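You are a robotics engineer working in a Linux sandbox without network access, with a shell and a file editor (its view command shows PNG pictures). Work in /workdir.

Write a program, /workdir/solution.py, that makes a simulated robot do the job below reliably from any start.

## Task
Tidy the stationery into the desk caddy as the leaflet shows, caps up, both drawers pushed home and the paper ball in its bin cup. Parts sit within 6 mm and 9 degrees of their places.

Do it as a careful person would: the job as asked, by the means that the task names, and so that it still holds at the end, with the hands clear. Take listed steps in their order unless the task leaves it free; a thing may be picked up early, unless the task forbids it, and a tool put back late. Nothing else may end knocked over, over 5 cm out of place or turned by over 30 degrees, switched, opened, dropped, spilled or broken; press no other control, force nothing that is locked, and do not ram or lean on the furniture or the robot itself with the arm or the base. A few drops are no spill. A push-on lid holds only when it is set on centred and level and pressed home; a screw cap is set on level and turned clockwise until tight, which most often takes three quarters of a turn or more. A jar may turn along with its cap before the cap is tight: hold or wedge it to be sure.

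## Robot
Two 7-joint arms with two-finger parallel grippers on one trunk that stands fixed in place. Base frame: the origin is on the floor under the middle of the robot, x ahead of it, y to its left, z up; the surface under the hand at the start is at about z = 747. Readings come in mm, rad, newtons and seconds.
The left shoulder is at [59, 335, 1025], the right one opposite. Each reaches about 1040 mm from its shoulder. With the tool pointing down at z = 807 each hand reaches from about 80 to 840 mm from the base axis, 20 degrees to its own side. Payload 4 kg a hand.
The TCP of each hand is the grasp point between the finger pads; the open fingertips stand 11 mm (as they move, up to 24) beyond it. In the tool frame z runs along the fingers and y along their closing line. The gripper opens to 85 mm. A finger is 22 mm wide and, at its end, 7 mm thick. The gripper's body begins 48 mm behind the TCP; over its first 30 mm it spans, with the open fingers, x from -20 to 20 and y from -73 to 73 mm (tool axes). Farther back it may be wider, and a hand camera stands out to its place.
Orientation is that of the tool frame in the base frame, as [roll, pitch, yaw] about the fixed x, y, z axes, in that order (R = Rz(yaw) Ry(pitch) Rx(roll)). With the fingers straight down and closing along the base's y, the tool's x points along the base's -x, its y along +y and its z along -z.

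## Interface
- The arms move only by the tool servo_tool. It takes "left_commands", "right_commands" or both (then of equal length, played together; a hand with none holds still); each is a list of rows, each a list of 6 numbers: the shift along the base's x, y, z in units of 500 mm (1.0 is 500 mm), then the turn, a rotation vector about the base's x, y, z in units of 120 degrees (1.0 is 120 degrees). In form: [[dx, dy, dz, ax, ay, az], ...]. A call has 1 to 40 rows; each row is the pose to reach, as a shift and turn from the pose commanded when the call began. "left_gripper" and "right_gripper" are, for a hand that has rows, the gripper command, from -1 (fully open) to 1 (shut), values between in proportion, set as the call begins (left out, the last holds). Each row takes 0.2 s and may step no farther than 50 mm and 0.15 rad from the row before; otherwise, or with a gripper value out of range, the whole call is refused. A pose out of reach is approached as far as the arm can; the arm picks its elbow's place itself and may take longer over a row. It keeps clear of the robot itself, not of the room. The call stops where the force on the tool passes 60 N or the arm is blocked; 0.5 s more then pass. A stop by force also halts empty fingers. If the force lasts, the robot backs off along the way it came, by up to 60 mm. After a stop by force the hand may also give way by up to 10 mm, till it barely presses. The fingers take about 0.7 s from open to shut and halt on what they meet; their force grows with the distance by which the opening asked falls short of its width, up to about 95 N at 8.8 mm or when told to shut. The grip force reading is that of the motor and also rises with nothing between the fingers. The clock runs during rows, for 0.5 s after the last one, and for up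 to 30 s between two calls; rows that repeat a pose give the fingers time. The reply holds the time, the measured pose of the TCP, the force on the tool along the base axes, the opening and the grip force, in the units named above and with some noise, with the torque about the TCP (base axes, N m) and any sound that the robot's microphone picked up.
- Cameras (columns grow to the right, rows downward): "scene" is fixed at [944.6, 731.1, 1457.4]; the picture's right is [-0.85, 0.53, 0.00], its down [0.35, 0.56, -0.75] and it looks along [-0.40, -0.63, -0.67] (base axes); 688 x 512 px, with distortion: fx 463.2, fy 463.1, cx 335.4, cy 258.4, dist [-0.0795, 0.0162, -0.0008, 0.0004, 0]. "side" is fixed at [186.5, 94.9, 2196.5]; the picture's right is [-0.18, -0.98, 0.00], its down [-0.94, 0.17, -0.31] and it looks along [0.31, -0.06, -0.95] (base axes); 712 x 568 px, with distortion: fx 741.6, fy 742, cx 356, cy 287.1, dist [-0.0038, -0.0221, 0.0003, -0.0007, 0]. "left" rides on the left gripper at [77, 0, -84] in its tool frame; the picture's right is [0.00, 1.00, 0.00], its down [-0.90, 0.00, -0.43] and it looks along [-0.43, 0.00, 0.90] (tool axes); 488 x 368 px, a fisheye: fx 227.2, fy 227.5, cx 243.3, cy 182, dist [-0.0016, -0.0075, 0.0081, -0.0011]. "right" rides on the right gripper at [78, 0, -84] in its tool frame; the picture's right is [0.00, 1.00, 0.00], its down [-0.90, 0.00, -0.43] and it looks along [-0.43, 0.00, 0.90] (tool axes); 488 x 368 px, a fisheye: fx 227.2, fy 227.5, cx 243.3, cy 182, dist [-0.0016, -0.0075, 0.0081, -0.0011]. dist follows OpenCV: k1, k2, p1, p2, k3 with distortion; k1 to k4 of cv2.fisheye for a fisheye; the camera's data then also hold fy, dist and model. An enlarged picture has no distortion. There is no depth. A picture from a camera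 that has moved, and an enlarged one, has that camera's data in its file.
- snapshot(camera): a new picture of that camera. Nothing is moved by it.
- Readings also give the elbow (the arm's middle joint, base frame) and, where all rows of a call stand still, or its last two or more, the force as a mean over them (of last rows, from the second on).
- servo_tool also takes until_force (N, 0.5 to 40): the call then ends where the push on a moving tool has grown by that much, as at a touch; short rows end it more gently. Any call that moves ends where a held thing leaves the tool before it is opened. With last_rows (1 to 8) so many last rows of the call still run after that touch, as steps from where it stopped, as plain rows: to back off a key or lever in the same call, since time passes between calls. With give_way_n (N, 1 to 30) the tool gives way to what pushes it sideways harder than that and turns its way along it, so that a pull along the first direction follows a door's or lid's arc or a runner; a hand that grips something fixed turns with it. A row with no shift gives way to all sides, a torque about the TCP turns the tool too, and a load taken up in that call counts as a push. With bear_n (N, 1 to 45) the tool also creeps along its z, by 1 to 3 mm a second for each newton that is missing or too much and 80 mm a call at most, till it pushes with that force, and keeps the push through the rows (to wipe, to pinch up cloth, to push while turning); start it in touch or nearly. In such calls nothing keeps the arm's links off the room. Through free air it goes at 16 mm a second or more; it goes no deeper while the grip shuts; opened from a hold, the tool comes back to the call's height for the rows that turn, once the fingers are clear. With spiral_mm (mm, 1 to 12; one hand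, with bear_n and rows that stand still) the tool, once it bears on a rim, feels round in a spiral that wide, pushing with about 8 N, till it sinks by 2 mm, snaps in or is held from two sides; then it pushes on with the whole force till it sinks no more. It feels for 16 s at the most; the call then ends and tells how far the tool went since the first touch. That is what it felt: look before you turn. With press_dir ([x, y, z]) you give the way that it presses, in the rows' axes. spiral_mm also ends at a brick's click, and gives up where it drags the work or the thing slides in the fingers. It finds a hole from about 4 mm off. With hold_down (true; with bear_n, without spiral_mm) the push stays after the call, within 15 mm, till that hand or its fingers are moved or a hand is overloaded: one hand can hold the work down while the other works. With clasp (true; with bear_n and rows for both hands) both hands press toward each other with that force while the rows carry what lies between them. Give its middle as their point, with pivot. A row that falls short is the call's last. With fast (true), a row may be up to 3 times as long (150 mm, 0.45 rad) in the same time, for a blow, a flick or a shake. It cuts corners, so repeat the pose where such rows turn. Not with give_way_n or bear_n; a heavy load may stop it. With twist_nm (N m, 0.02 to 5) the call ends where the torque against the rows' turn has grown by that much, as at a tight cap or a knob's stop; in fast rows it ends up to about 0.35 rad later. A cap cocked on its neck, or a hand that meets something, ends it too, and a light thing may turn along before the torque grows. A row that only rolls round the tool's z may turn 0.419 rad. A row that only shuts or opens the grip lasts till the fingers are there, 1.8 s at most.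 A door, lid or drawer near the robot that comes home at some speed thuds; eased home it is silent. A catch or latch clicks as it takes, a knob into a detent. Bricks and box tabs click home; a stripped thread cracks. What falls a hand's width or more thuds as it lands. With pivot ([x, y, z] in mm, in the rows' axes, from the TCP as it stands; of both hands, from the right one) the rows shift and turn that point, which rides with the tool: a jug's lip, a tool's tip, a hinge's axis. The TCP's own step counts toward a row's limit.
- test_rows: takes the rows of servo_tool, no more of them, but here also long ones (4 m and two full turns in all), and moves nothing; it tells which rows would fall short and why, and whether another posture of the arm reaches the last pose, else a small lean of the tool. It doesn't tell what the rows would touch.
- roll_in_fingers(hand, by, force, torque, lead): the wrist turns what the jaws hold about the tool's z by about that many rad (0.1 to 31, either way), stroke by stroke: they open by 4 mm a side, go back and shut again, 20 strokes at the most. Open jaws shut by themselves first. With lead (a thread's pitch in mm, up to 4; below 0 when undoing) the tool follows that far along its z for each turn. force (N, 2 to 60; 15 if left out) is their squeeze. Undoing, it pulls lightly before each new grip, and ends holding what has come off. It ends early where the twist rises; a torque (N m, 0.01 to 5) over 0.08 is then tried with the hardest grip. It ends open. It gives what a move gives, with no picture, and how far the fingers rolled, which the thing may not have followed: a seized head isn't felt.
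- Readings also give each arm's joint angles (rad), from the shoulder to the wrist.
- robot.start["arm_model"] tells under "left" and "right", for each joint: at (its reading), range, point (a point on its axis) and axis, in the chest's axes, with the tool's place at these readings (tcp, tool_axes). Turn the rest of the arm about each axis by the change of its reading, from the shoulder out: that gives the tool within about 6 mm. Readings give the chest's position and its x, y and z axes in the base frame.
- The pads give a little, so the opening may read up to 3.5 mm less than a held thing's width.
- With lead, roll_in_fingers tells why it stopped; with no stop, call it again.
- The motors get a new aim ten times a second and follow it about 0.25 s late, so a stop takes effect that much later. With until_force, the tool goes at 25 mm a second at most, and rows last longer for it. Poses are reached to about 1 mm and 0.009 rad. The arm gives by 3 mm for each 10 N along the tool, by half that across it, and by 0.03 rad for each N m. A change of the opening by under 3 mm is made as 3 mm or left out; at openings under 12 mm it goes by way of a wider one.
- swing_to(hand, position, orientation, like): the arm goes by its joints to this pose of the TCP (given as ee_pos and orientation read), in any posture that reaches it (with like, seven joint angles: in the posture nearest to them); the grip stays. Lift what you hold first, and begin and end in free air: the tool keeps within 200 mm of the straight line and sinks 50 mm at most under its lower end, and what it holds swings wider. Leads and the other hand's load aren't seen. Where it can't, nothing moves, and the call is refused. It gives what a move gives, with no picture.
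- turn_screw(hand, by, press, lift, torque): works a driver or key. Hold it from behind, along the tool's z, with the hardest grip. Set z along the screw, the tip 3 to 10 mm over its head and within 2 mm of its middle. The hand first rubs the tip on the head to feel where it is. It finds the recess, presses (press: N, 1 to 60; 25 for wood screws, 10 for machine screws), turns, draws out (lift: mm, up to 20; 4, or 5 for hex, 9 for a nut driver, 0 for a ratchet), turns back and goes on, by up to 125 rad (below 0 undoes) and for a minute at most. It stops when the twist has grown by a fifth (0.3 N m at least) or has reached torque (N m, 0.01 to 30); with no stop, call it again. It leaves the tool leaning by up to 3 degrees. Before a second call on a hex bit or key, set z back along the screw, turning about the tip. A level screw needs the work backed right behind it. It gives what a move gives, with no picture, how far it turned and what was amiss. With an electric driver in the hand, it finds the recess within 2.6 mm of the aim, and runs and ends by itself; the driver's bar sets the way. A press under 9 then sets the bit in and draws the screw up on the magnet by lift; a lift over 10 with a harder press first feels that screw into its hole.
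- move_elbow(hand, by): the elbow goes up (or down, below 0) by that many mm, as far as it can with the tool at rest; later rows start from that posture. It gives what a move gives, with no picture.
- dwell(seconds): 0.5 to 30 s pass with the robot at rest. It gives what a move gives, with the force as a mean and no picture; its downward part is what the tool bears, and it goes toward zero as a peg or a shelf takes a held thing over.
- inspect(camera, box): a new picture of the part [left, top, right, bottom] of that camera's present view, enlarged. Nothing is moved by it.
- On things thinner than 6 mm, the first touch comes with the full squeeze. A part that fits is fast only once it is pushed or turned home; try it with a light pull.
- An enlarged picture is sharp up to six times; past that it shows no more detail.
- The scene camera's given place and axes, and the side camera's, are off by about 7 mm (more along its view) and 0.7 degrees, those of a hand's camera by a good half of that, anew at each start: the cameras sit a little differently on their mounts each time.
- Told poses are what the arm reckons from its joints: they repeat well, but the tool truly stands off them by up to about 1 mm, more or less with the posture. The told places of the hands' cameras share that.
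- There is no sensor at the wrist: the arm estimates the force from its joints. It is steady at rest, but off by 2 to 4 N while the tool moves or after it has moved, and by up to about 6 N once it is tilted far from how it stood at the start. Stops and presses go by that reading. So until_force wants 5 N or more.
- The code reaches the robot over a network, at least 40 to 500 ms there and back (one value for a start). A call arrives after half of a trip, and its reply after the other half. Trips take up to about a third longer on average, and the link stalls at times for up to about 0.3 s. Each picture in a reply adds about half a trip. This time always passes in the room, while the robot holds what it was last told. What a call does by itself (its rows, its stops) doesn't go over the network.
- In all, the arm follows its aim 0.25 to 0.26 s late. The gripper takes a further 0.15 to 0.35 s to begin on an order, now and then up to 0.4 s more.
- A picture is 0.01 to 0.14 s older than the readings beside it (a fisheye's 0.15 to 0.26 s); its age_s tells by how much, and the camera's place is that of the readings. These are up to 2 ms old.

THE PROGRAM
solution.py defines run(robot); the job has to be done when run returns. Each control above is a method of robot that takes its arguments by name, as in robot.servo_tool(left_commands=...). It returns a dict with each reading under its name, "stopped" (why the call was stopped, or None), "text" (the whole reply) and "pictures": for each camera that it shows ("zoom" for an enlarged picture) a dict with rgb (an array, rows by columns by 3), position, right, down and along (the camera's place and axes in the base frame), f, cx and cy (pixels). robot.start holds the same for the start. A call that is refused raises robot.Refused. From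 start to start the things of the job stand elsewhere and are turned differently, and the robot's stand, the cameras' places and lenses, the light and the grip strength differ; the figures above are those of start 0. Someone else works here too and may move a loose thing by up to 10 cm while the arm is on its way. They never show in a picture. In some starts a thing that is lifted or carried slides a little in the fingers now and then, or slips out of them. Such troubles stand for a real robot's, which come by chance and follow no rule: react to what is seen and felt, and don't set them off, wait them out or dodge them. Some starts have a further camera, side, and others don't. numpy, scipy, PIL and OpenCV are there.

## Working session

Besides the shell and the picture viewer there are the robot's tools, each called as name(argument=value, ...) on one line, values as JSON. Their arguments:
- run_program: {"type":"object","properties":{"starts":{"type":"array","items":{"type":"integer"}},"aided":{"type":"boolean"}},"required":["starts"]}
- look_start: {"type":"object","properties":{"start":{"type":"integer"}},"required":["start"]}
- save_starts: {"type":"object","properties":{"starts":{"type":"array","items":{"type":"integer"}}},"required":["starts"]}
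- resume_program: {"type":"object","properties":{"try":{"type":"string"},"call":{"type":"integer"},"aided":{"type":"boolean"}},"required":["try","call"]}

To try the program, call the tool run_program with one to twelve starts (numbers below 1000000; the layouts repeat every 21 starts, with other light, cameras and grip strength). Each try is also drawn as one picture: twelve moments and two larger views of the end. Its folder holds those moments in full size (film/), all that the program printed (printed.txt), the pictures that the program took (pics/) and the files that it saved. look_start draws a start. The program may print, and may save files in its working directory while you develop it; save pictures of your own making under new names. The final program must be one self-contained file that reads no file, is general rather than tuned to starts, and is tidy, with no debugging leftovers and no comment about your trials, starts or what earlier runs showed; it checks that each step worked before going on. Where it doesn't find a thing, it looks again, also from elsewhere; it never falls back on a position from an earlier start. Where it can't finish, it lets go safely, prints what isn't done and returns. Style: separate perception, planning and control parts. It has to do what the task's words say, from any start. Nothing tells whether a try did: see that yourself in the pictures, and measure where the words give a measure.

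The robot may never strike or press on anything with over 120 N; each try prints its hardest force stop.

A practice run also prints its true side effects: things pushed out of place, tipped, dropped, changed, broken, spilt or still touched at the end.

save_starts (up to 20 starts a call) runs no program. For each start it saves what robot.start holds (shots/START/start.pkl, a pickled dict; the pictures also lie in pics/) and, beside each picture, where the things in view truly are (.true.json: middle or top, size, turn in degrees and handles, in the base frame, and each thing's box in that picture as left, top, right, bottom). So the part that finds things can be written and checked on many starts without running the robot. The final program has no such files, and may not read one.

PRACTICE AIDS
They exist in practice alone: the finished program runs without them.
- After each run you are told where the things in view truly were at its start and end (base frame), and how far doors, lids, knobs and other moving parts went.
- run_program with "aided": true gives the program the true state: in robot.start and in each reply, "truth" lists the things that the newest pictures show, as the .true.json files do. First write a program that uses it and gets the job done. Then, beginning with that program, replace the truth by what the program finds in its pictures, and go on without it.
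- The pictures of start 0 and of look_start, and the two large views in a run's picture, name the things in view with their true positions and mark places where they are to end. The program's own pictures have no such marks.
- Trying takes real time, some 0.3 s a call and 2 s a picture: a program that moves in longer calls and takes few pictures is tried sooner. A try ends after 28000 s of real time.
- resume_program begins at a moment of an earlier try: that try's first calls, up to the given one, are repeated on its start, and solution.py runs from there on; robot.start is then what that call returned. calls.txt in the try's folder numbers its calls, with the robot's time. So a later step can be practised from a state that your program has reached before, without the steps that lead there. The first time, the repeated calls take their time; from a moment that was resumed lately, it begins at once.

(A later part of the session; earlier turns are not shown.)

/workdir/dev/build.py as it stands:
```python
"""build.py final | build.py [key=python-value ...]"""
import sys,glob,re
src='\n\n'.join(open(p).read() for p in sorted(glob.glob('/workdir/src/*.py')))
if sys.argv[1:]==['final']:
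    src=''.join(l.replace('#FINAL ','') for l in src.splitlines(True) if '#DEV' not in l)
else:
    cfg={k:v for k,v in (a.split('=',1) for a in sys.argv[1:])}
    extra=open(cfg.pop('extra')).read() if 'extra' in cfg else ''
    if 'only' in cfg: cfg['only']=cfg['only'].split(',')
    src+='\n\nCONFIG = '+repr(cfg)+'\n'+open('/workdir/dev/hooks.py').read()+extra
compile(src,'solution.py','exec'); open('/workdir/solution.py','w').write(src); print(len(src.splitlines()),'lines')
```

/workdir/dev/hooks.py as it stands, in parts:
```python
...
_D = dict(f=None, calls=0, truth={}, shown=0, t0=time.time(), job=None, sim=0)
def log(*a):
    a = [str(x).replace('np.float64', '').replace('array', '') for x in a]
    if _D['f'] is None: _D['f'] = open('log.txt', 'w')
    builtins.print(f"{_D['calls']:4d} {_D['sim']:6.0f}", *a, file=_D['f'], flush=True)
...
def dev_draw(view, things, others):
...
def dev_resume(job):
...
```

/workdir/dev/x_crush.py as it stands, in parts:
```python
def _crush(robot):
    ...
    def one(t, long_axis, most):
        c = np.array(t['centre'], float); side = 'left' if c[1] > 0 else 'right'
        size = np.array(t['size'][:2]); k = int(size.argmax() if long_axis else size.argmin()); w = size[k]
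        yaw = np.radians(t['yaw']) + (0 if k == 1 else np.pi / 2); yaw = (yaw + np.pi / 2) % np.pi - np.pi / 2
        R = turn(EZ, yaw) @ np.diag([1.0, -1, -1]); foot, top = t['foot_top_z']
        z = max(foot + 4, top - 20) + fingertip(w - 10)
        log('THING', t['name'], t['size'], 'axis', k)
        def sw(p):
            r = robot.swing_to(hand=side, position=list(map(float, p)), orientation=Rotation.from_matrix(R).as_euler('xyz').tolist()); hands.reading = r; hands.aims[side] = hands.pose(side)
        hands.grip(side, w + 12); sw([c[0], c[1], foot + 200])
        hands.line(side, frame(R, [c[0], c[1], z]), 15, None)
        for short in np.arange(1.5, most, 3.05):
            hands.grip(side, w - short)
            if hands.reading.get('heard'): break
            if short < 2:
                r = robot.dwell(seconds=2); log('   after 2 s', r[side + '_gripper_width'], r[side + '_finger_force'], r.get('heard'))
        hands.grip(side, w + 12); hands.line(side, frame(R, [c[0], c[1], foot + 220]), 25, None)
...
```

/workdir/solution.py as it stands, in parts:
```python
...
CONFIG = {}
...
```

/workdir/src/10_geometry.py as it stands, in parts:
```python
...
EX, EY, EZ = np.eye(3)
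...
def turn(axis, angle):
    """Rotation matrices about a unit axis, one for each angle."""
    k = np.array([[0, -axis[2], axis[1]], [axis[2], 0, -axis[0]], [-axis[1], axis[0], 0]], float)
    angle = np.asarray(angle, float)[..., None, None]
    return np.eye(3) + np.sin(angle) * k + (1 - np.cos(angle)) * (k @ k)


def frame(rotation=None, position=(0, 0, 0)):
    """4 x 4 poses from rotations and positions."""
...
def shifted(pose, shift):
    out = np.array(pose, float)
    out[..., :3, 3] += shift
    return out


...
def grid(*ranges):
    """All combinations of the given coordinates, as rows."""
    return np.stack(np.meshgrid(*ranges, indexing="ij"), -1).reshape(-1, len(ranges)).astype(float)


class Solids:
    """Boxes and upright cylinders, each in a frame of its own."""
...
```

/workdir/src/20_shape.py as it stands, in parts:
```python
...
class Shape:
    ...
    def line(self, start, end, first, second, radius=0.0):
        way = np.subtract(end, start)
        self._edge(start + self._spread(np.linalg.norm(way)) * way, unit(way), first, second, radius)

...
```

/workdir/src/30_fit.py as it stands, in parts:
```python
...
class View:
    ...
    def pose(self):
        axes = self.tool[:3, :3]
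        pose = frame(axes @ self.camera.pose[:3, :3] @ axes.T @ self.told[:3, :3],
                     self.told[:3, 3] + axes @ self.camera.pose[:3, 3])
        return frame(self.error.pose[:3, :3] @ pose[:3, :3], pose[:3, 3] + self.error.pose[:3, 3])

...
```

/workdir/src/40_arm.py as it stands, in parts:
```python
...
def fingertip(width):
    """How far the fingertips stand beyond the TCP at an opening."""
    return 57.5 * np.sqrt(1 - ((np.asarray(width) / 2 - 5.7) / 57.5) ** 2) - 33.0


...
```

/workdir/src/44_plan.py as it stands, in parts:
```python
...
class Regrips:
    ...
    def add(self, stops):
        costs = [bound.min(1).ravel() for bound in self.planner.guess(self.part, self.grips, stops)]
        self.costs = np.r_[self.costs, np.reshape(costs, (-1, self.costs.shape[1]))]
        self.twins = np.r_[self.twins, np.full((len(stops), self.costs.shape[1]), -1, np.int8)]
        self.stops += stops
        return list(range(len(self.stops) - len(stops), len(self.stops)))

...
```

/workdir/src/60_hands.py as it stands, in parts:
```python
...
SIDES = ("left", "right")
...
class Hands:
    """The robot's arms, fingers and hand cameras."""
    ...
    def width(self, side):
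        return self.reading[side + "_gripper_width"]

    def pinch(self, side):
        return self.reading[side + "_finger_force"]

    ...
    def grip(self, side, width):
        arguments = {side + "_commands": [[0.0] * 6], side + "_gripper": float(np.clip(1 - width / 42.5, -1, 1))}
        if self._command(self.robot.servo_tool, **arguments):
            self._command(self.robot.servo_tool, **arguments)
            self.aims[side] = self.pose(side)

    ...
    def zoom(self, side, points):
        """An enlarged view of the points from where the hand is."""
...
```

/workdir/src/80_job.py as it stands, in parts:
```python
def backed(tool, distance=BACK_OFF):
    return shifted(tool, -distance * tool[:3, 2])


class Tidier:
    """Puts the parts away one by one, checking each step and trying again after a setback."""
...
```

```bash
cd /workdir && ls runs/017_start63/state*; cat > dev/x_crack.py <<'E'

def _crack(robot):
    job = Tidier(robot); dev_resume(job); h = job.hands
    pts = grid((660, 730), (-70, 5), (785, 830)); ims = []
    def shot():
        ims.append(np.vstack([cv2.resize(dev_draw(h.zoom(s, pts), [], Solids()), (400, 400)) for s in SIDES]))
        log([t for t in _D['now'] if t['name'] == 'staple box'])
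    shot(); p = h.pose('left')
    for dz in (2, 3.5, 5, 6.5, 8, 9.5):
        h.line('left', shifted(p, -dz * EZ), 1.5, None)
        if dz > 2: shot()
    cv2.imwrite('a.png', np.hstack(ims))
CONFIG['main'] = _crack
E
python3 dev/build.py extra=dev/x_crack.py state=$(ls /workdir/runs/017_start63/state03* | head -1)
```

```text
runs/017_start63/state0138.pkl
runs/017_start63/state0213.pkl
runs/017_start63/state0336.pkl
runs/017_start63/state0399.pkl
runs/017_start63/state0446.pkl
runs/017_start63/state0537.pkl
runs/017_start63/state0590.pkl
runs/017_start63/state0651.pkl
runs/017_start63/state0705.pkl
runs/017_start63/state0798.pkl
runs/017_start63/state0845.pkl
runs/017_start63/state0898.pkl
2725 lines
```

resume_program(try="017_start63", call=378, aided=true)

```text
start 63: the program ran to its end; ended at 734 s after 23 calls; force stops 0; side effects: tidy staples broken; tidy caddy is still touched; picture: runs/019_start63/film.png
truly, at the start (base frame, mm): desk caddy middle [715.0, -39.0, 794.0], turned -82.0 degrees; pocket punch middle [471.0, 182.0, 764.0], turned -16.0 degrees; pocket stapler middle [440.0, 316.0, 761.0], turned 23.0 degrees; memo block middle [831.0, 6.0, 782.0], turned -30.0 degrees; paste stick middle [737.0, -209.0, 793.0], turned -130.0 degrees; correction fluid middle [587.0, 103.0, 782.0], turned -170.0 degrees; board marker middle [554.0, -330.0, 756.0], turned -68.0 degrees; board marker middle [591.0, -395.0, 756.0], turned 109.0 degrees; sticky tape middle [514.0, 67.0, 755.0], turned 173.0 degrees; staple box middle [640.0, 423.0, 757.0], turned -152.0 degrees; clip drawer middle [684.0, 238.0, 764.0], turned 42.0 degrees; clip drawer middle [519.0, -55.0, 764.0], turned -141.0 degrees; paper ball middle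 [671.0, -244.0, 763.0], turned -83.0 degrees
truly, at the end (base frame, mm): desk caddy middle [720.0, -41.0, 794.0], turned -81.0 degrees; pocket punch middle [471.0, 182.0, 764.0], turned -16.0 degrees; pocket stapler middle [440.0, 316.0, 761.0], turned 23.0 degrees; memo block middle [831.0, 6.0, 782.0], turned -30.0 degrees; paste stick middle [737.0, -209.0, 793.0], turned -130.0 degrees; correction fluid middle [587.0, 103.0, 782.0], turned -170.0 degrees; board marker middle [554.0, -330.0, 756.0], turned -68.0 degrees; board marker middle [591.0, -395.0, 756.0], turned 109.0 degrees; sticky tape middle [514.0, 67.0, 755.0], turned 173.0 degrees; staple box middle [694.0, -34.0, 799.0], turned 100.0 degrees; clip drawer middle [681.0, 22.0, 769.0], turned -81.0 degrees; clip drawer middle [690.0, -34.0, 769.0], turned -81.0 degrees; paper ball middle [671.0, -244.0, 763.0], turned -83.0 degrees; end desk cable flap middle [1006.0, -184.0, 757.0], turned to 9.4 degrees (shut 0.0, open 95.0); desk caddy leaflet middle [850.0, 360.0, 884.0], turned -79.0 degrees
truly, parts that move: end desk cable flap turns from 0 (shut) to 95 (open) degrees: 9.4 at the start, 9.4 to 9.4 on the way, 9.4 at the end
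```

```bash
cd /workdir && cut -c1-200 runs/019_start63/log.txt; ls runs/019_start63/a.png
```

```text
 338      0 [{'name': 'staple box', 'centre': [694.0, -33.0, 807.0], 'size': [31.0, 52.0, 19.0], 'yaw': 100.0, 'tilt': 1, 'foot_top_z': [797.0, 816.0]}]
 339    717    line  l 2 [ 0.  0. -2.] [692.3 -22.7 821.1] F [0.0, 0.5, 1.0] w 49.6 7.9  
 340    718    line  l 1 [ 0.    0.06 -1.29] [692.3 -22.9 820.2] F [1.0, 1.4, 1.2] w 49.6 7.9  
 343    719 [{'name': 'staple box', 'centre': [694.0, -33.0, 803.0], 'size': [31.0, 52.0, 19.0], 'yaw': 100.0, 'tilt': 1, 'foot_top_z': [794.0, 813.0]}]
 344    721    line  l 1 [ 0.    0.12 -1.47] [692.3 -22.6 818.9] F [-0.1, 0.4, 2.2] w 49.6 8.6  
 347    722 [{'name': 'staple box', 'centre': [694.0, -33.0, 802.0], 'size': [31.0, 52.0, 19.0], 'yaw': 100.0, 'tilt': 1, 'foot_top_z': [793.0, 812.0]}]
 348    725    line  l 2 [ 0.    0.03 -1.53] [691.1 -22.6 819.3] F [-1.3, -0.9, 6.5] w 43.5 14.5  
 348    725    SOUND heard crack
 351    726 [{'name': 'staple box', 'centre': [694.0, -34.0, 799.0], 'size': [31.0, 52.0, 19.0], 'yaw': 99.0, 'tilt': 0, 'foot_top_z': [790.0, 808.0]}]
 352    728    line  l 3 [ 1.2  0.1 -3.5] [690.5 -22.1 818.7] F [0.2, 0.1, 2.9] w 46.4 0.4  stopped in row 1 (left hand): the held thing left the tool; the commanded pose is now the measured one
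 355    730 [{'name': 'staple box', 'centre': [693.0, -34.0, 799.0], 'size': [31.0, 52.0, 19.0], 'yaw': 100.0, 'tilt': 0, 'foot_top_z': [790.0, 808.0]}]
 356    732    line  l 4 [ 1.8 -0.4 -4.4] [691.8 -23.2 818.2] F [-3.0, 1.6, 6.8] w 47.1 2.4  
 359    733 [{'name': 'staple box', 'centre': [694.0, -34.0, 799.0], 'size': [31.0, 52.0, 19.0], 'yaw': 100.0, 'tilt': 0, 'foot_top_z': [790.0, 808.0]}]
 359    733 END 114 MB rt 416 cpu 1
runs/019_start63/a.png
```

View /workdir/runs/019_start63/a.png

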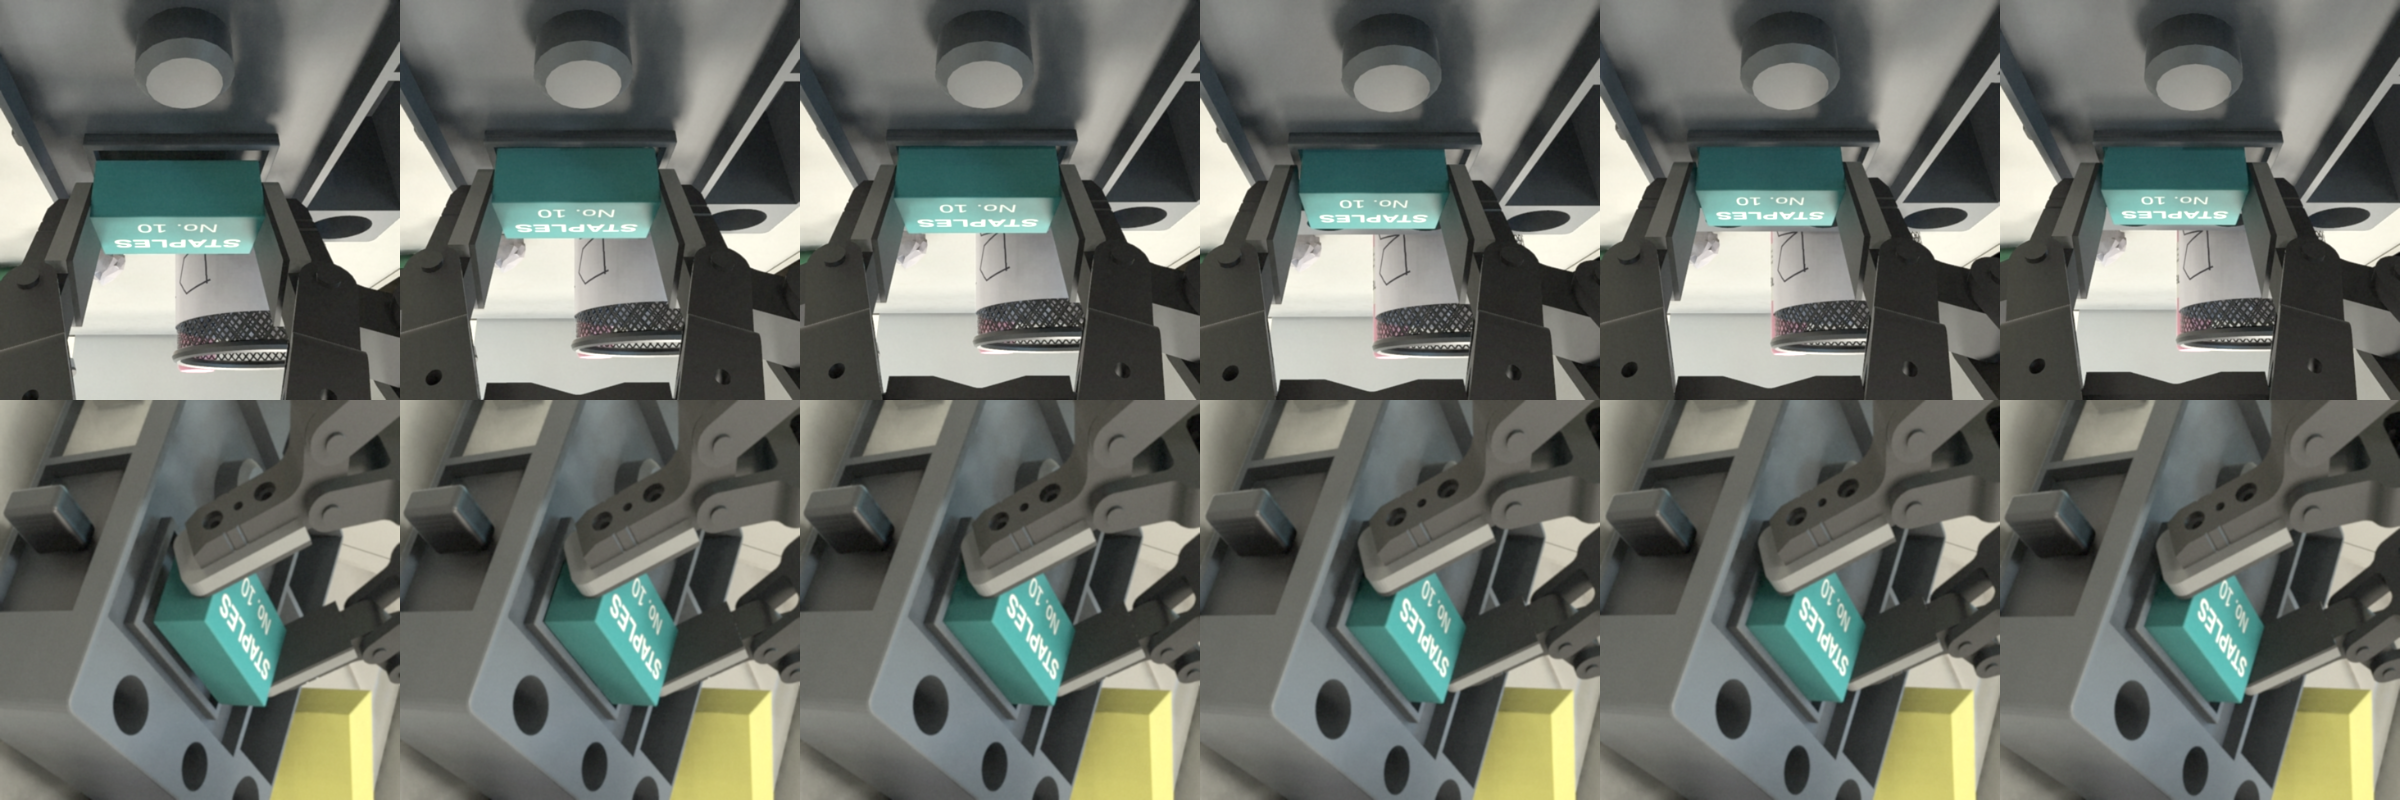

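```bash
cd /workdir && sed -i 's/long_axis = int(robot.*/long_axis = 1/; s/for name, most in .*/for name, most in (("staple box", 25),):/; s/np.diag(\[1.0, -1, -1\]); foot/np.diag([-1.0, 1, -1]); foot/' dev/x_crush.py && python3 dev/build.py extra=dev/x_crush.py
```

```text
2738 lines
```

run_program(starts=[69,79], aided=true)

```text
start 69: the program ran to its end; ended at 25 s after 14 calls; force stops 0; side effects: none; picture: runs/020_start69/film.png
truly, at the start (base frame, mm): desk caddy middle [694.0, -152.0, 805.0], turned 93.0 degrees; pocket punch middle [458.0, 88.0, 775.0], turned -175.0 degrees; pocket stapler middle [681.0, 190.0, 773.0], turned 96.0 degrees; memo block middle [757.0, -419.0, 794.0], turned -46.0 degrees; paste stick middle [814.0, -138.0, 804.0], turned -130.0 degrees; correction fluid middle [567.0, 280.0, 793.0], turned 125.0 degrees; board marker middle [481.0, -338.0, 768.0], turned -121.0 degrees; board marker middle [630.0, -482.0, 768.0], turned 79.0 degrees; sticky tape middle [724.0, 54.0, 766.0], turned 28.0 degrees; staple box middle [586.0, 409.0, 768.0], turned -5.0 degrees; clip drawer middle [619.0, 47.0, 775.0], turned 100.0 degrees; clip drawer middle [552.0, -85.0, 775.0], turned -152.0 degrees; paper ball middle [578.0, -208.0, 774.0], turned -101.0 degrees
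truly, at the end (base frame, mm): desk caddy middle [694.0, -152.0, 805.0], turned 93.0 degrees; pocket punch middle [458.0, 88.0, 775.0], turned -175.0 degrees; pocket stapler middle [681.0, 190.0, 773.0], turned 96.0 degrees; memo block middle [757.0, -419.0, 794.0], turned -46.0 degrees; paste stick middle [814.0, -138.0, 804.0], turned -130.0 degrees; correction fluid middle [567.0, 280.0, 793.0], turned 125.0 degrees; board marker middle [481.0, -338.0, 768.0], turned -121.0 degrees; board marker middle [630.0, -482.0, 768.0], turned 79.0 degrees; sticky tape middle [724.0, 54.0, 766.0], turned 28.0 degrees; staple box middle [586.0, 409.0, 768.0], turned -5.0 degrees; clip drawer middle [619.0, 47.0, 775.0], turned 100.0 degrees; clip drawer middle [552.0, -85.0, 775.0], turned -152.0 degrees; paper ball middle [578.0, -208.0, 774.0], turned -101.0 degrees; desk caddy leaflet middle [860.0, 279.0, 885.0], turned -84.0 degrees

start 79: the program ran to its end; ended at 21 s after 14 calls; force stops 0; side effects: none; picture: runs/020_start79/film.png
truly, at the start (base frame, mm): desk caddy middle [770.0, -100.0, 803.0], turned -163.0 degrees; pocket punch middle [431.0, 232.0, 772.0], turned -90.0 degrees; pocket stapler middle [712.0, 290.0, 769.0], turned 130.0 degrees; memo block middle [433.0, -13.0, 791.0], turned 125.0 degrees; paste stick middle [756.0, -278.0, 801.0], turned -102.0 degrees; correction fluid middle [580.0, -64.0, 790.0], turned -111.0 degrees; board marker middle [524.0, -346.0, 764.0], turned -96.0 degrees; board marker middle [636.0, -410.0, 764.0], turned 84.0 degrees; sticky tape middle [684.0, 446.0, 762.0], turned -7.0 degrees; staple box middle [532.0, 323.0, 764.0], turned -99.0 degrees; clip drawer middle [593.0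, 133.0, 771.0], turned 20.0 degrees; clip drawer middle [542.0, -158.0, 771.0], turned -59.0 degrees; paper ball middle [677.0, -283.0, 770.0], turned -113.0 degrees
truly, at the end (base frame, mm): desk caddy middle [770.0, -100.0, 803.0], turned -163.0 degrees; pocket punch middle [431.0, 232.0, 772.0], turned -90.0 degrees; pocket stapler middle [712.0, 290.0, 769.0], turned 130.0 degrees; memo block middle [433.0, -13.0, 791.0], turned 125.0 degrees; paste stick middle [756.0, -278.0, 801.0], turned -102.0 degrees; correction fluid middle [580.0, -64.0, 790.0], turned -111.0 degrees; board marker middle [524.0, -346.0, 764.0], turned -96.0 degrees; board marker middle [636.0, -410.0, 764.0], turned 84.0 degrees; sticky tape middle [684.0, 446.0, 762.0], turned -7.0 degrees; staple box middle [532.0, 323.0, 764.0], turned -99.0 degrees; clip drawer middle [593.0, 133.0, 771.0], turned 20.0 degrees; clip drawer middle [542.0, -158.0, 771.0], turned -59.0 degrees; paper ball middle [677.0, -283.0, 770.0], turned -113.0 degrees; desk caddy leaflet middle [902.0, 227.0, 891.0], turned -94.0 degrees
```

```bash
cd /workdir/runs && cut -c1-150 020_*/log.txt | awk '{ $1="";$2=""; print}' | sed 's/line . 1 \[0. 0. 0.\]//'
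```

```text
  THING staple box [32.0, 52.0, 19.0] axis 1
   [ 541.2 50.9 1107.3] F [0.0, 0.0, 0.0] w 64.5 0.0 64.0
  line l 12 [ 0.1 0. -173.07] [586.2 409.1 785.6] F [0.7, 1.5, 0.5] w 64.5 0.0
   [586.2 409.3 786. ] F [0.7, 1.7, 0.7] w 51.7 10.0 50.5
  after 2 s 51.7 9.6 None
   [586.2 409. 786.2] F [0.9, 1.6, 1.1] w 51.3 44.0 47.5
   [586.2 409. 786.4] F [0.8, 1.7, 0.7] w 50.8 86.0 44.4
   [586.2 409. 786.4] F [0.8, 1.8, 0.7] w 50.8 85.8 41.4
   [586.3 409. 786.4] F [0.7, 1.5, 0.8] w 50.8 85.4 38.3
   [586.3 408.9 786.4] F [0.6, 1.5, 0.8] w 50.8 84.6 35.2
   [586.2 409. 786.4] F [0.5, 1.5, 0.7] w 50.8 85.2 32.2
   [586.2 409. 786.4] F [0.5, 1.4, 0.8] w 50.8 85.0 29.2
   [586.2 409. 786.4] F [0.6, 1.6, 0.5] w 64.5 0.3 64.0
  line l 8 [ -0.06 -0.03 193.52] [585.5 408.4 979.4] F [0.9, 0.9, -3.4] w 64.5 0.0
  END 96 MB rt 18 cpu 0
  THING staple box [32.0, 53.0, 19.0] axis 1
   [ 453.2 76.5 1085.4] F [0.0, 0.0, 0.0] w 65.1 0.1 65.0
  line l 12 [ 0.1 -0.6 -174.11] [531.8 321.8 779.9] F [-0.2, 1.6, 1.4] w 65.1 0.0
   [531.6 322. 779.7] F [-0.3, 1.6, 1.5] w 53.3 3.6 51.5
  after 2 s 53.3 4.1 None
   [531.6 322. 779.9] F [-0.3, 1.6, 1.8] w 52.7 12.3 48.5
   [531.6 322. 779.9] F [-0.1, 1.6, 1.6] w 52.7 22.7 45.4
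   [531.6 322. 779.9] F [-0.4, 1.6, 1.8] w 52.7 22.0 42.4
   [531.6 322. 779.9] F [-0.1, 1.6, 1.8] w 52.7 22.5 39.3
   [531.6 322. 779.9] F [-0.3, 1.6, 2.0] w 52.7 22.6 36.2
   [531.6 322. 779.9] F [-0.3, 1.6, 2.0] w 52.7 22.9 33.2
   [531.6 322. 779.9] F [-0.2, 1.6, 1.7] w 52.7 21.8 30.2
   [531.5 322. 779.9] F [-0.2, 1.6, 1.6] w 64.8 0.0 65.0
  line l 8 [ 0.06 0.36 193.83] [532.7 322.3 974.2] F [0.2, -0.1, 0.2] w 64.8 0.0
  END 96 MB rt 15 cpu 1
```

```bash
cd /workdir && cat > dev/x_crack.py <<'E'

def _crack(robot):
    job = Tidier(robot); dev_resume(job); h = job.hands
    pts = grid((660, 730), (-70, 5), (785, 830)); ims = []
    def shot():
        ims.append(np.vstack([cv2.resize(dev_draw(h.zoom(s, pts), [], Solids()), (400, 400)) for s in SIDES]))
        log([t for t in _D['now'] if t['name'] == 'staple box'])
    for w in (42.4, 39.3, 0):
        h.grip('left', w); shot()
    cv2.imwrite('a.png', np.hstack(ims))
CONFIG['main'] = _crack
E
python3 dev/build.py extra=dev/x_crack.py state=$(ls /workdir/runs/017_start63/state03* | head -1)
```

```text
2723 lines
```

resume_program(try="017_start63", call=378, aided=true)

```text
start 63: the program ran to its end; ended at 726 s after 12 calls; force stops 0; side effects: tidy staples broken; tidy staples is still touched; picture: runs/021_start63/film.png
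truly, at the start (base frame, mm): desk caddy middle [715.0, -39.0, 794.0], turned -82.0 degrees; pocket punch middle [471.0, 182.0, 764.0], turned -16.0 degrees; pocket stapler middle [440.0, 316.0, 761.0], turned 23.0 degrees; memo block middle [831.0, 6.0, 782.0], turned -30.0 degrees; paste stick middle [737.0, -209.0, 793.0], turned -130.0 degrees; correction fluid middle [587.0, 103.0, 782.0], turned -170.0 degrees; board marker middle [554.0, -330.0, 756.0], turned -68.0 degrees; board marker middle [591.0, -395.0, 756.0], turned 109.0 degrees; sticky tape middle [514.0, 67.0, 755.0], turned 173.0 degrees; staple box middle [640.0, 423.0, 757.0], turned -152.0 degrees; clip drawer middle [684.0, 238.0, 764.0], turned 42.0 degrees; clip drawer middle [519.0, -55.0, 764.0], turned -141.0 degrees; paper ball middle [671.0, -244.0, 763.0], turned -83.0 degrees
truly, at the end (base frame, mm): desk caddy middle [717.0, -41.0, 794.0], turned -81.0 degrees; pocket punch middle [471.0, 182.0, 764.0], turned -16.0 degrees; pocket stapler middle [440.0, 316.0, 761.0], turned 23.0 degrees; memo block middle [831.0, 6.0, 782.0], turned -30.0 degrees; paste stick middle [737.0, -209.0, 793.0], turned -130.0 degrees; correction fluid middle [587.0, 103.0, 782.0], turned -170.0 degrees; board marker middle [554.0, -330.0, 756.0], turned -68.0 degrees; board marker middle [591.0, -395.0, 756.0], turned 109.0 degrees; sticky tape middle [514.0, 67.0, 755.0], turned 173.0 degrees; staple box middle [694.0, -34.0, 805.0], turned 100.0 degrees; clip drawer middle [678.0, 22.0, 769.0], turned -81.0 degrees; clip drawer middle [688.0, -34.0, 769.0], turned -81.0 degrees; paper ball middle [671.0, -244.0, 763.0], turned -83.0 degrees; end desk cable flap middle [1006.0, -184.0, 757.0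], turned to 9.4 degrees (shut 0.0, open 95.0); desk caddy leaflet middle [850.0, 360.0, 884.0], turned -79.0 degrees
truly, parts that move: end desk cable flap turns from 0 (shut) to 95 (open) degrees: 9.4 at the start, 9.4 to 9.4 on the way, 9.4 at the end
```

```bash
cd /workdir && cut -c1-200 runs/021_start63/log.txt
```

```text
 337    717    line  l 1 [0. 0. 0.] [692.1 -22.8 823.2] F [-0.3, 1.0, 0.3] w 46.7 9.3 42.4 
 337    717    SOUND heard crack
 340    718 [{'name': 'staple box', 'centre': [694.0, -33.0, 806.0], 'size': [31.0, 52.0, 19.0], 'yaw': 100.0, 'tilt': 1, 'foot_top_z': [797.0, 815.0]}]
 341    720    line  l 1 [0. 0. 0.] [692.1 -22.8 823.1] F [1.0, 1.0, 1.4] w 44.5 11.7 39.3 
 344    722 [{'name': 'staple box', 'centre': [694.0, -34.0, 806.0], 'size': [31.0, 52.0, 19.0], 'yaw': 100.0, 'tilt': 0, 'foot_top_z': [796.0, 815.0]}]
 345    724    line  l 1 [0. 0. 0.] [692.2 -22.7 824.2] F [-0.1, 1.8, 2.5] w 39.5 17.9 0.0 
 348    725 [{'name': 'staple box', 'centre': [694.0, -34.0, 805.0], 'size': [31.0, 52.0, 19.0], 'yaw': 100.0, 'tilt': 0, 'foot_top_z': [796.0, 815.0]}]
 348    725 END 111 MB rt 14 cpu 1
```

```bash
cd /workdir && cat > dev/x_crush.py <<'E'

def _crush(robot):
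    hands = Hands(robot); t = [t for t in robot.start['truth'] if t['name'] == 'staple box'][0]
    side = 'left'
    def sw(R, p):
        r = robot.swing_to(hand=side, position=list(map(float, p)), orientation=Rotation.from_matrix(R).as_euler('xyz').tolist()); hands.reading = r; hands.aims[side] = hands.pose(side)
    sw(np.diag([-1.0, 1, -1]), np.add(t['centre'], [0, 0, 120]))
    for k in (1, 0):
        for tilt, above in ((0, 8), (0, 2.5), (30, 7), (30, 2), (-30, 7), (-30, 2)):
            t = [t for t in robot.snapshot(camera=side)['truth'] if t['name'] == 'staple box'][0]
            c = np.array(t['centre'], float); w = t['size'][k]; foot = t['foot_top_z'][0]
            yaw = np.radians(t['yaw']) + (0 if k == 1 else np.pi / 2); yaw = (yaw + np.pi / 2) % np.pi - np.pi / 2
            R = turn(EZ, yaw) @ turn(EY, np.radians(tilt)) @ np.diag([-1.0, 1, -1])
            tip = np.array([c[0], c[1], foot + above + 11 * abs(np.sin(np.radians(tilt)))])
            tool = frame(R, tip - fingertip(w) * R[:, 2]); out = []
            try:
                hands.grip(side, w + 12); sw(R, backed(tool, 70)[:3, 3]); hands.line(side, tool, 15, None)
                for short in (2, 5.1, 8.2):
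                    hands.grip(side, w - short); out.append((hands.width(side), hands.pinch(side), hands.reading.get('heard') or ''))
                    if out[0][0] - out[-1][0] > 1.3: break
                hands.grip(side, w + 12); hands.line(side, backed(tool, 90), 25, None)
            except Exception as e: out.append(str(e))
            log('RES', k, w, tilt, above, out)
CONFIG['main'] = _crush
E
python3 dev/build.py extra=dev/x_crush.py
```

```text
2736 lines
```

run_program(starts=[63,69,79], aided=true)

```text
start 63: the program ran to its end; ended at 135 s after 94 calls; force stops 0; side effects: tidy staples broken; picture: runs/022_start63/film.png
truly, at the start (base frame, mm): desk caddy middle [715.0, -39.0, 794.0], turned -82.0 degrees; pocket punch middle [471.0, 182.0, 764.0], turned -16.0 degrees; pocket stapler middle [440.0, 316.0, 761.0], turned 23.0 degrees; memo block middle [831.0, 6.0, 782.0], turned -30.0 degrees; paste stick middle [737.0, -209.0, 793.0], turned -130.0 degrees; correction fluid middle [587.0, 103.0, 782.0], turned -170.0 degrees; board marker middle [554.0, -330.0, 756.0], turned -68.0 degrees; board marker middle [591.0, -395.0, 756.0], turned 109.0 degrees; sticky tape middle [514.0, 67.0, 755.0], turned 173.0 degrees; staple box middle [640.0, 423.0, 757.0], turned -152.0 degrees; clip drawer middle [684.0, 238.0, 764.0], turned 42.0 degrees; clip drawer middle [519.0, -55.0, 764.0], turned -141.0 degrees; paper ball middle [671.0, -244.0, 763.0], turned -83.0 degrees
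truly, at the end (base frame, mm): desk caddy middle [715.0, -39.0, 794.0], turned -82.0 degrees; pocket punch middle [471.0, 182.0, 764.0], turned -16.0 degrees; pocket stapler middle [440.0, 316.0, 761.0], turned 23.0 degrees; memo block middle [831.0, 6.0, 782.0], turned -30.0 degrees; paste stick middle [737.0, -209.0, 793.0], turned -130.0 degrees; correction fluid middle [587.0, 103.0, 782.0], turned -170.0 degrees; board marker middle [554.0, -330.0, 756.0], turned -68.0 degrees; board marker middle [591.0, -395.0, 756.0], turned 109.0 degrees; sticky tape middle [514.0, 67.0, 755.0], turned 173.0 degrees; staple box middle [640.0, 423.0, 757.0], turned -152.0 degrees; clip drawer middle [684.0, 238.0, 764.0], turned 42.0 degrees; clip drawer middle [519.0, -55.0, 764.0], turned -141.0 degrees; paper ball middle [671.0, -244.0, 763.0], turned -83.0 degrees; desk caddy leaflet middle [850.0, 360.0, 884.0], turned -79.0 degrees

start 69: the program ran to its end; ended at 174 s after 104 calls; force stops 0; side effects: none; picture: runs/022_start69/film.png
truly, at the start (base frame, mm): desk caddy middle [694.0, -152.0, 805.0], turned 93.0 degrees; pocket punch middle [458.0, 88.0, 775.0], turned -175.0 degrees; pocket stapler middle [681.0, 190.0, 773.0], turned 96.0 degrees; memo block middle [757.0, -419.0, 794.0], turned -46.0 degrees; paste stick middle [814.0, -138.0, 804.0], turned -130.0 degrees; correction fluid middle [567.0, 280.0, 793.0], turned 125.0 degrees; board marker middle [481.0, -338.0, 768.0], turned -121.0 degrees; board marker middle [630.0, -482.0, 768.0], turned 79.0 degrees; sticky tape middle [724.0, 54.0, 766.0], turned 28.0 degrees; staple box middle [586.0, 409.0, 768.0], turned -5.0 degrees; clip drawer middle [619.0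, 47.0, 775.0], turned 100.0 degrees; clip drawer middle [552.0, -85.0, 775.0], turned -152.0 degrees; paper ball middle [578.0, -208.0, 774.0], turned -101.0 degrees
truly, at the end (base frame, mm): desk caddy middle [694.0, -152.0, 805.0], turned 93.0 degrees; pocket punch middle [458.0, 88.0, 775.0], turned -175.0 degrees; pocket stapler middle [681.0, 190.0, 773.0], turned 96.0 degrees; memo block middle [757.0, -419.0, 794.0], turned -46.0 degrees; paste stick middle [814.0, -138.0, 804.0], turned -130.0 degrees; correction fluid middle [567.0, 280.0, 793.0], turned 125.0 degrees; board marker middle [481.0, -338.0, 768.0], turned -121.0 degrees; board marker middle [630.0, -482.0, 768.0], turned 79.0 degrees; sticky tape middle [724.0, 54.0, 766.0], turned 28.0 degrees; staple box middle [629.0, 449.0, 768.0], turned 26.0 degrees; clip drawer middle [619.0, 47.0, 775.0], turned 100.0 degrees; clip drawer middle [552.0, -85.0, 775.0], turned -152.0 degrees; paper ball middle [578.0, -208.0, 774.0], turned -101.0 degrees; desk caddy leaflet middle [860.0, 279.0, 885.0], turned -84.0 degrees

start 79: the program ran to its end; ended at 150 s after 108 calls; force stops 0; side effects: none; picture: runs/022_start79/film.png
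truly, at the start (base frame, mm): desk caddy middle [770.0, -100.0, 803.0], turned -163.0 degrees; pocket punch middle [431.0, 232.0, 772.0], turned -90.0 degrees; pocket stapler middle [712.0, 290.0, 769.0], turned 130.0 degrees; memo block middle [433.0, -13.0, 791.0], turned 125.0 degrees; paste stick middle [756.0, -278.0, 801.0], turned -102.0 degrees; correction fluid middle [580.0, -64.0, 790.0], turned -111.0 degrees; board marker middle [524.0, -346.0, 764.0], turned -96.0 degrees; board marker middle [636.0, -410.0, 764.0], turned 84.0 degrees; sticky tape middle [684.0, 446.0, 762.0], turned -7.0 degrees; staple box middle [532.0, 323.0, 764.0], turned -99.0 degrees; clip drawer middle [593.0, 133.0, 771.0], turned 20.0 degrees; clip drawer middle [542.0, -158.0, 771.0], turned -59.0 degrees; paper ball middle [677.0, -283.0, 770.0], turned -113.0 degrees
truly, at the end (base frame, mm): desk caddy middle [770.0, -100.0, 803.0], turned -163.0 degrees; pocket punch middle [431.0, 232.0, 772.0], turned -90.0 degrees; pocket stapler middle [712.0, 290.0, 769.0], turned 130.0 degrees; memo block middle [433.0, -13.0, 791.0], turned 125.0 degrees; paste stick middle [756.0, -278.0, 801.0], turned -102.0 degrees; correction fluid middle [580.0, -64.0, 790.0], turned -111.0 degrees; board marker middle [524.0, -346.0, 764.0], turned -96.0 degrees; board marker middle [636.0, -410.0, 764.0], turned 84.0 degrees; sticky tape middle [684.0, 446.0, 762.0], turned -7.0 degrees; staple box middle [561.0, 241.0, 764.0], turned -99.0 degrees; clip drawer middle [593.0, 133.0, 771.0], turned 20.0 degrees; clip drawer middle [542.0, -158.0, 771.0], turned -59.0 degrees; paper ball middle [677.0, -283.0, 770.0], turned -113.0 degrees; desk caddy leaflet middle [902.0, 227.0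, 891.0], turned -94.0 degrees
```

```bash
cd /workdir/runs && grep -hE 'RES|END|Trace|Error' 022_*/log.txt | cut -c12-200
```

```text
 RES 1 52.0 0 8 [(51.7, 2.4, ''), (50.7, 7.9, ''), (48.5, 10.2, '')]
 RES 1 52.0 0 2.5 [(50.4, 0.0, ''), (48.5, 3.7, '')]
 RES 1 52.0 30 7 ['it found no way there; nothing moved']
 RES 1 52.0 30 2 ['it found no way there; nothing moved']
 RES 1 52.0 -30 7 [(50.0, 0.1, ''), (48.8, 3.0, ''), (48.1, 8.2, '')]
 RES 1 52.0 -30 2 [(50.4, 0.1, ''), (48.1, 6.6, '')]
 RES 0 31.0 0 8 [(31.2, 3.0, ''), (29.6, 8.9, '')]
 RES 0 31.0 0 2.5 [(30.0, 2.0, ''), (29.6, 8.1, ''), (27.2, 9.4, 'crack')]
 RES 0 31.0 30 7 [(28.9, 0.1, ''), (27.6, 3.5, ''), (27.2, 8.9, '')]
 RES 0 31.0 30 2 [(28.9, 0.1, ''), (27.6, 3.2, ''), (27.2, 9.0, '')]
 RES 0 31.0 -30 7 [(28.9, 0.1, ''), (27.6, 3.7, ''), (27.2, 9.1, '')]
 RES 0 31.0 -30 2 [(28.9, 0.0, ''), (27.6, 3.4, ''), (27.2, 8.5, '')]
 END 96 MB rt 93 cpu 1
 RES 1 52.0 0 8 [(50.8, 0.0, ''), (51.3, 46.0, ''), (50.8, 85.4, '')]
 RES 1 52.0 0 2.5 [(51.3, 33.8, ''), (51.3, 45.3, ''), (50.8, 85.8, '')]
 RES 1 52.0 30 7 ['it found no way there; nothing moved']
 RES 1 52.0 30 2 [(50.4, 0.1, ''), (47.3, 0.0, '')]
 RES 1 52.0 -30 7 [(51.7, 12.2, ''), (51.3, 45.1, ''), (50.8, 85.5, '')]
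 RES 1 52.0 -30 2 [(51.7, 13.4, ''), (51.3, 45.1, ''), (50.8, 85.8, '')]
 RES 0 32.0 0 8 [(30.8, 83.4, ''), (31.2, 51.3, ''), (30.8, 87.2, '')]
 RES 0 32.0 0 2.5 [(30.8, 82.9, ''), (31.2, 46.5, ''), (30.8, 86.7, '')]
 RES 0 32.0 30 7 [(31.2, 9.5, ''), (31.2, 45.1, ''), (30.8, 86.5, '')]
 RES 0 32.0 30 2 [(31.2, 33.5, ''), (31.2, 50.9, ''), (30.8, 88.1, '')]
 RES 0 32.0 -30 7 [(31.2, 34.1, ''), (31.2, 42.7, ''), (30.8, 86.6, '')]
 RES 0 32.0 -30 2 [(31.2, 7.1, ''), (31.2, 45.9, ''), (30.8, 87.3, '')]
 END 96 MB rt 121 cpu 1
 RES 1 53.0 0 8 [(53.3, 4.0, ''), (52.7, 13.0, ''), (52.7, 22.6, '')]
 RES 1 53.0 0 2.5 [(53.3, 4.8, ''), (52.7, 13.2, ''), (52.7, 22.7, '')]
 RES 1 53.0 30 7 [(53.3, 5.6, ''), (52.7, 13.2, ''), (52.7, 22.5, '')]
 RES 1 53.0 30 2 [(53.3, 5.3, ''), (52.7, 13.0, ''), (52.7, 22.7, '')]
 RES 1 53.0 -30 7 [(53.3, 5.1, ''), (52.7, 13.0, ''), (52.7, 22.5, '')]
 RES 1 53.0 -30 2 [(53.3, 5.3, ''), (52.7, 13.0, ''), (52.7, 22.0, '')]
 RES 0 32.0 0 8 [(32.5, 5.0, ''), (31.9, 13.2, ''), (31.9, 22.7, '')]
 RES 0 32.0 0 2.5 [(32.5, 4.6, ''), (31.9, 13.2, ''), (31.9, 22.4, '')]
 RES 0 32.0 30 7 [(32.5, 4.6, ''), (31.9, 13.1, ''), (31.9, 22.7, '')]
 RES 0 32.0 30 2 [(32.5, 4.9, ''), (31.9, 13.5, ''), (31.9, 23.1, '')]
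 RES 0 32.0 -30 7 [(30.1, 0.0, ''), (27.3, 0.0, '')]
 RES 0 32.0 -30 2 [(32.5, 4.6, ''), (31.9, 13.1, ''), (31.9, 22.4, '')]
 END 97 MB rt 109 cpu 1
```

```bash
cd /workdir
grep -E 'correction fluid' runs/017_start79/log.txt | grep -vE 'SETBACK|PRINT|blocker' | cut -c1-150 | head -40
```

```text
  94    174 tiles correction fluid 0.59 | err [ 0.23  0.48 -1.62] dyaw 103 tilt 0
 123    254 examine correction fluid False [(0.56)] | err [-0.19 -0.92 -1.16] dyaw 93 tilt 0
 145    279 glance correction fluid 0.72 1.6 0.1 | err [-0.19 -0.92 -1.16] dyaw 93 tilt 0
 198    370 examine correction fluid True [(0.67)] | err [-1.59 -0.26 -1.02] dyaw 92 tilt 0
 198    370 plan correction fluid 1.4 l15/w14@[569. -58. 823.] > l15/w14@[609. 263. 824.] rt 336
 208    394 glance correction fluid 0.39 2.6 0.0 | err [-1.59 -0.26 -1.02] dyaw 92 tilt 0
 220    404 glance correction fluid 0.8 1.9 0.1 | err [-1.59 -0.26 -1.02] dyaw 92 tilt 0
 233    429 examine correction fluid True [(0.56)] | err [ 0.72  0.83 -0.93] dyaw 95 tilt 0
 233    429 plan correction fluid 1.4 l15/w14@[571. -57. 823.] > l15/w14@[609. 263. 824.] rt 374
 238    438 glance correction fluid 0.37 1.0 0.0 | err [ 0.72  0.83 -0.93] dyaw 95 tilt 0
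 246    446 glance correction fluid 0.64 4.3 0.1 | err [ 0.72  0.83 -0.93] dyaw 95 tilt 0
 254    461 examine correction fluid True [(0.72)] | err [-0.26  0.43 -0.57] dyaw 91 tilt 0
 276    494 examine correction fluid True [(0.73)] | err [-0.03  0.26 -0.32] dyaw 95 tilt 0
 276    494 plan correction fluid 1.4 l15/w14@[570. -58. 824.] > l15/w14@[609. 263. 824.] rt 417
 280    500 glance correction fluid 0.37 1.3 0.0 | err [-0.03  0.26 -0.32] dyaw 95 tilt 0
 288    508 glance correction fluid 0.78 2.5 0.0 | err [-0.03  0.26 -0.32] dyaw 95 tilt 0
 303    533 examine correction fluid True [(0.74)] | err [-0.04  0.63 -0.22] dyaw 92 tilt 0
 303    533 plan correction fluid 1.4 l15/w14@[571. -57. 824.] > l15/w14@[609. 263. 824.] rt 444
 307    539 glance correction fluid 0.39 1.6 0.0 | err [-0.04  0.63 -0.22] dyaw 92 tilt 0
 319    549 glance correction fluid 0.82 1.2 0.0 | err [-0.04  0.63 -0.22] dyaw 92 tilt 0
 332    574 examine correction fluid True [(0.56)] | err [ 0.71  1.09 -1.17] dyaw 77 tilt 0
 332    574 plan correction fluid 1.4 l15/w14@[571. -57. 823.] > l15/w14@[609. 263. 824.] rt 472
 337    583 glance correction fluid 0.41 1.3 0.0 | err [ 0.71  1.09 -1.17] dyaw 77 tilt 0
 349    593 glance correction fluid 0.8 1.0 0.0 | err [ 0.71  1.09 -1.17] dyaw 77 tilt 0
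 362    618 examine correction fluid True [(0.57)] | err [ 0.87  1.11 -1.01] dyaw 81 tilt 0
 362    618 plan correction fluid 1.4 l15/w14@[573. -55. 823.] > l15/w14@[609. 263. 824.] rt 503
 367    626 glance correction fluid 0.39 1.3 0.0 | err [ 0.87  1.11 -1.01] dyaw 81 tilt 0
 379    637 glance correction fluid 0.78 0.9 0.1 | err [ 0.87  1.11 -1.01] dyaw 81 tilt 0
 392    661 examine correction fluid True [(0.57)] | err [ 0.84  1.08 -1.12] dyaw 84 tilt 0
 392    661 plan correction fluid 1.4 l15/w14@[573. -55. 823.] > l15/w14@[669. 203. 824.] rt 533
 397    670 glance correction fluid 0.41 1.3 0.0 | err [ 0.84  1.08 -1.12] dyaw 84 tilt 0
 406    682 glance correction fluid 0.77 2.2 0.1 | err [ 0.84  1.08 -1.12] dyaw 84 tilt 0
 447    750 glance correction fluid 0.74 1.3 0.1 | err [ 0.84  1.08 -1.12] dyaw 84 tilt 0
 529    890 glance correction fluid 0.74 1.3 0.1 | err [ 0.84  1.08 -1.12] dyaw 84 tilt 0
 627   1035 glance correction fluid 0.69 0.9 0.1 | err [ 0.84  1.08 -1.12] dyaw 84 tilt 0
 708   1166 glance correction fluid 0.8 2.9 0.0 | err [ 0.84  1.08 -1.12] dyaw 84 tilt 0
 809   1335 CHECKPOINT correction fluid rt 1050 cpu 111
 813   1340 examine correction fluid True [(0.68)] | err [ 0.36  1.5  -1.72] dyaw 82 tilt 0
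 814   1340 plan correction fluid 2.7 r60/w14@[564. -58. 830.] > r60/w14@[852. -38. 839.]out0 rt 1055
 824   1361 glance correction fluid 0.73 2.3 0.1 | err [ 0.36  1.5  -1.72] dyaw 82 tilt 0
```

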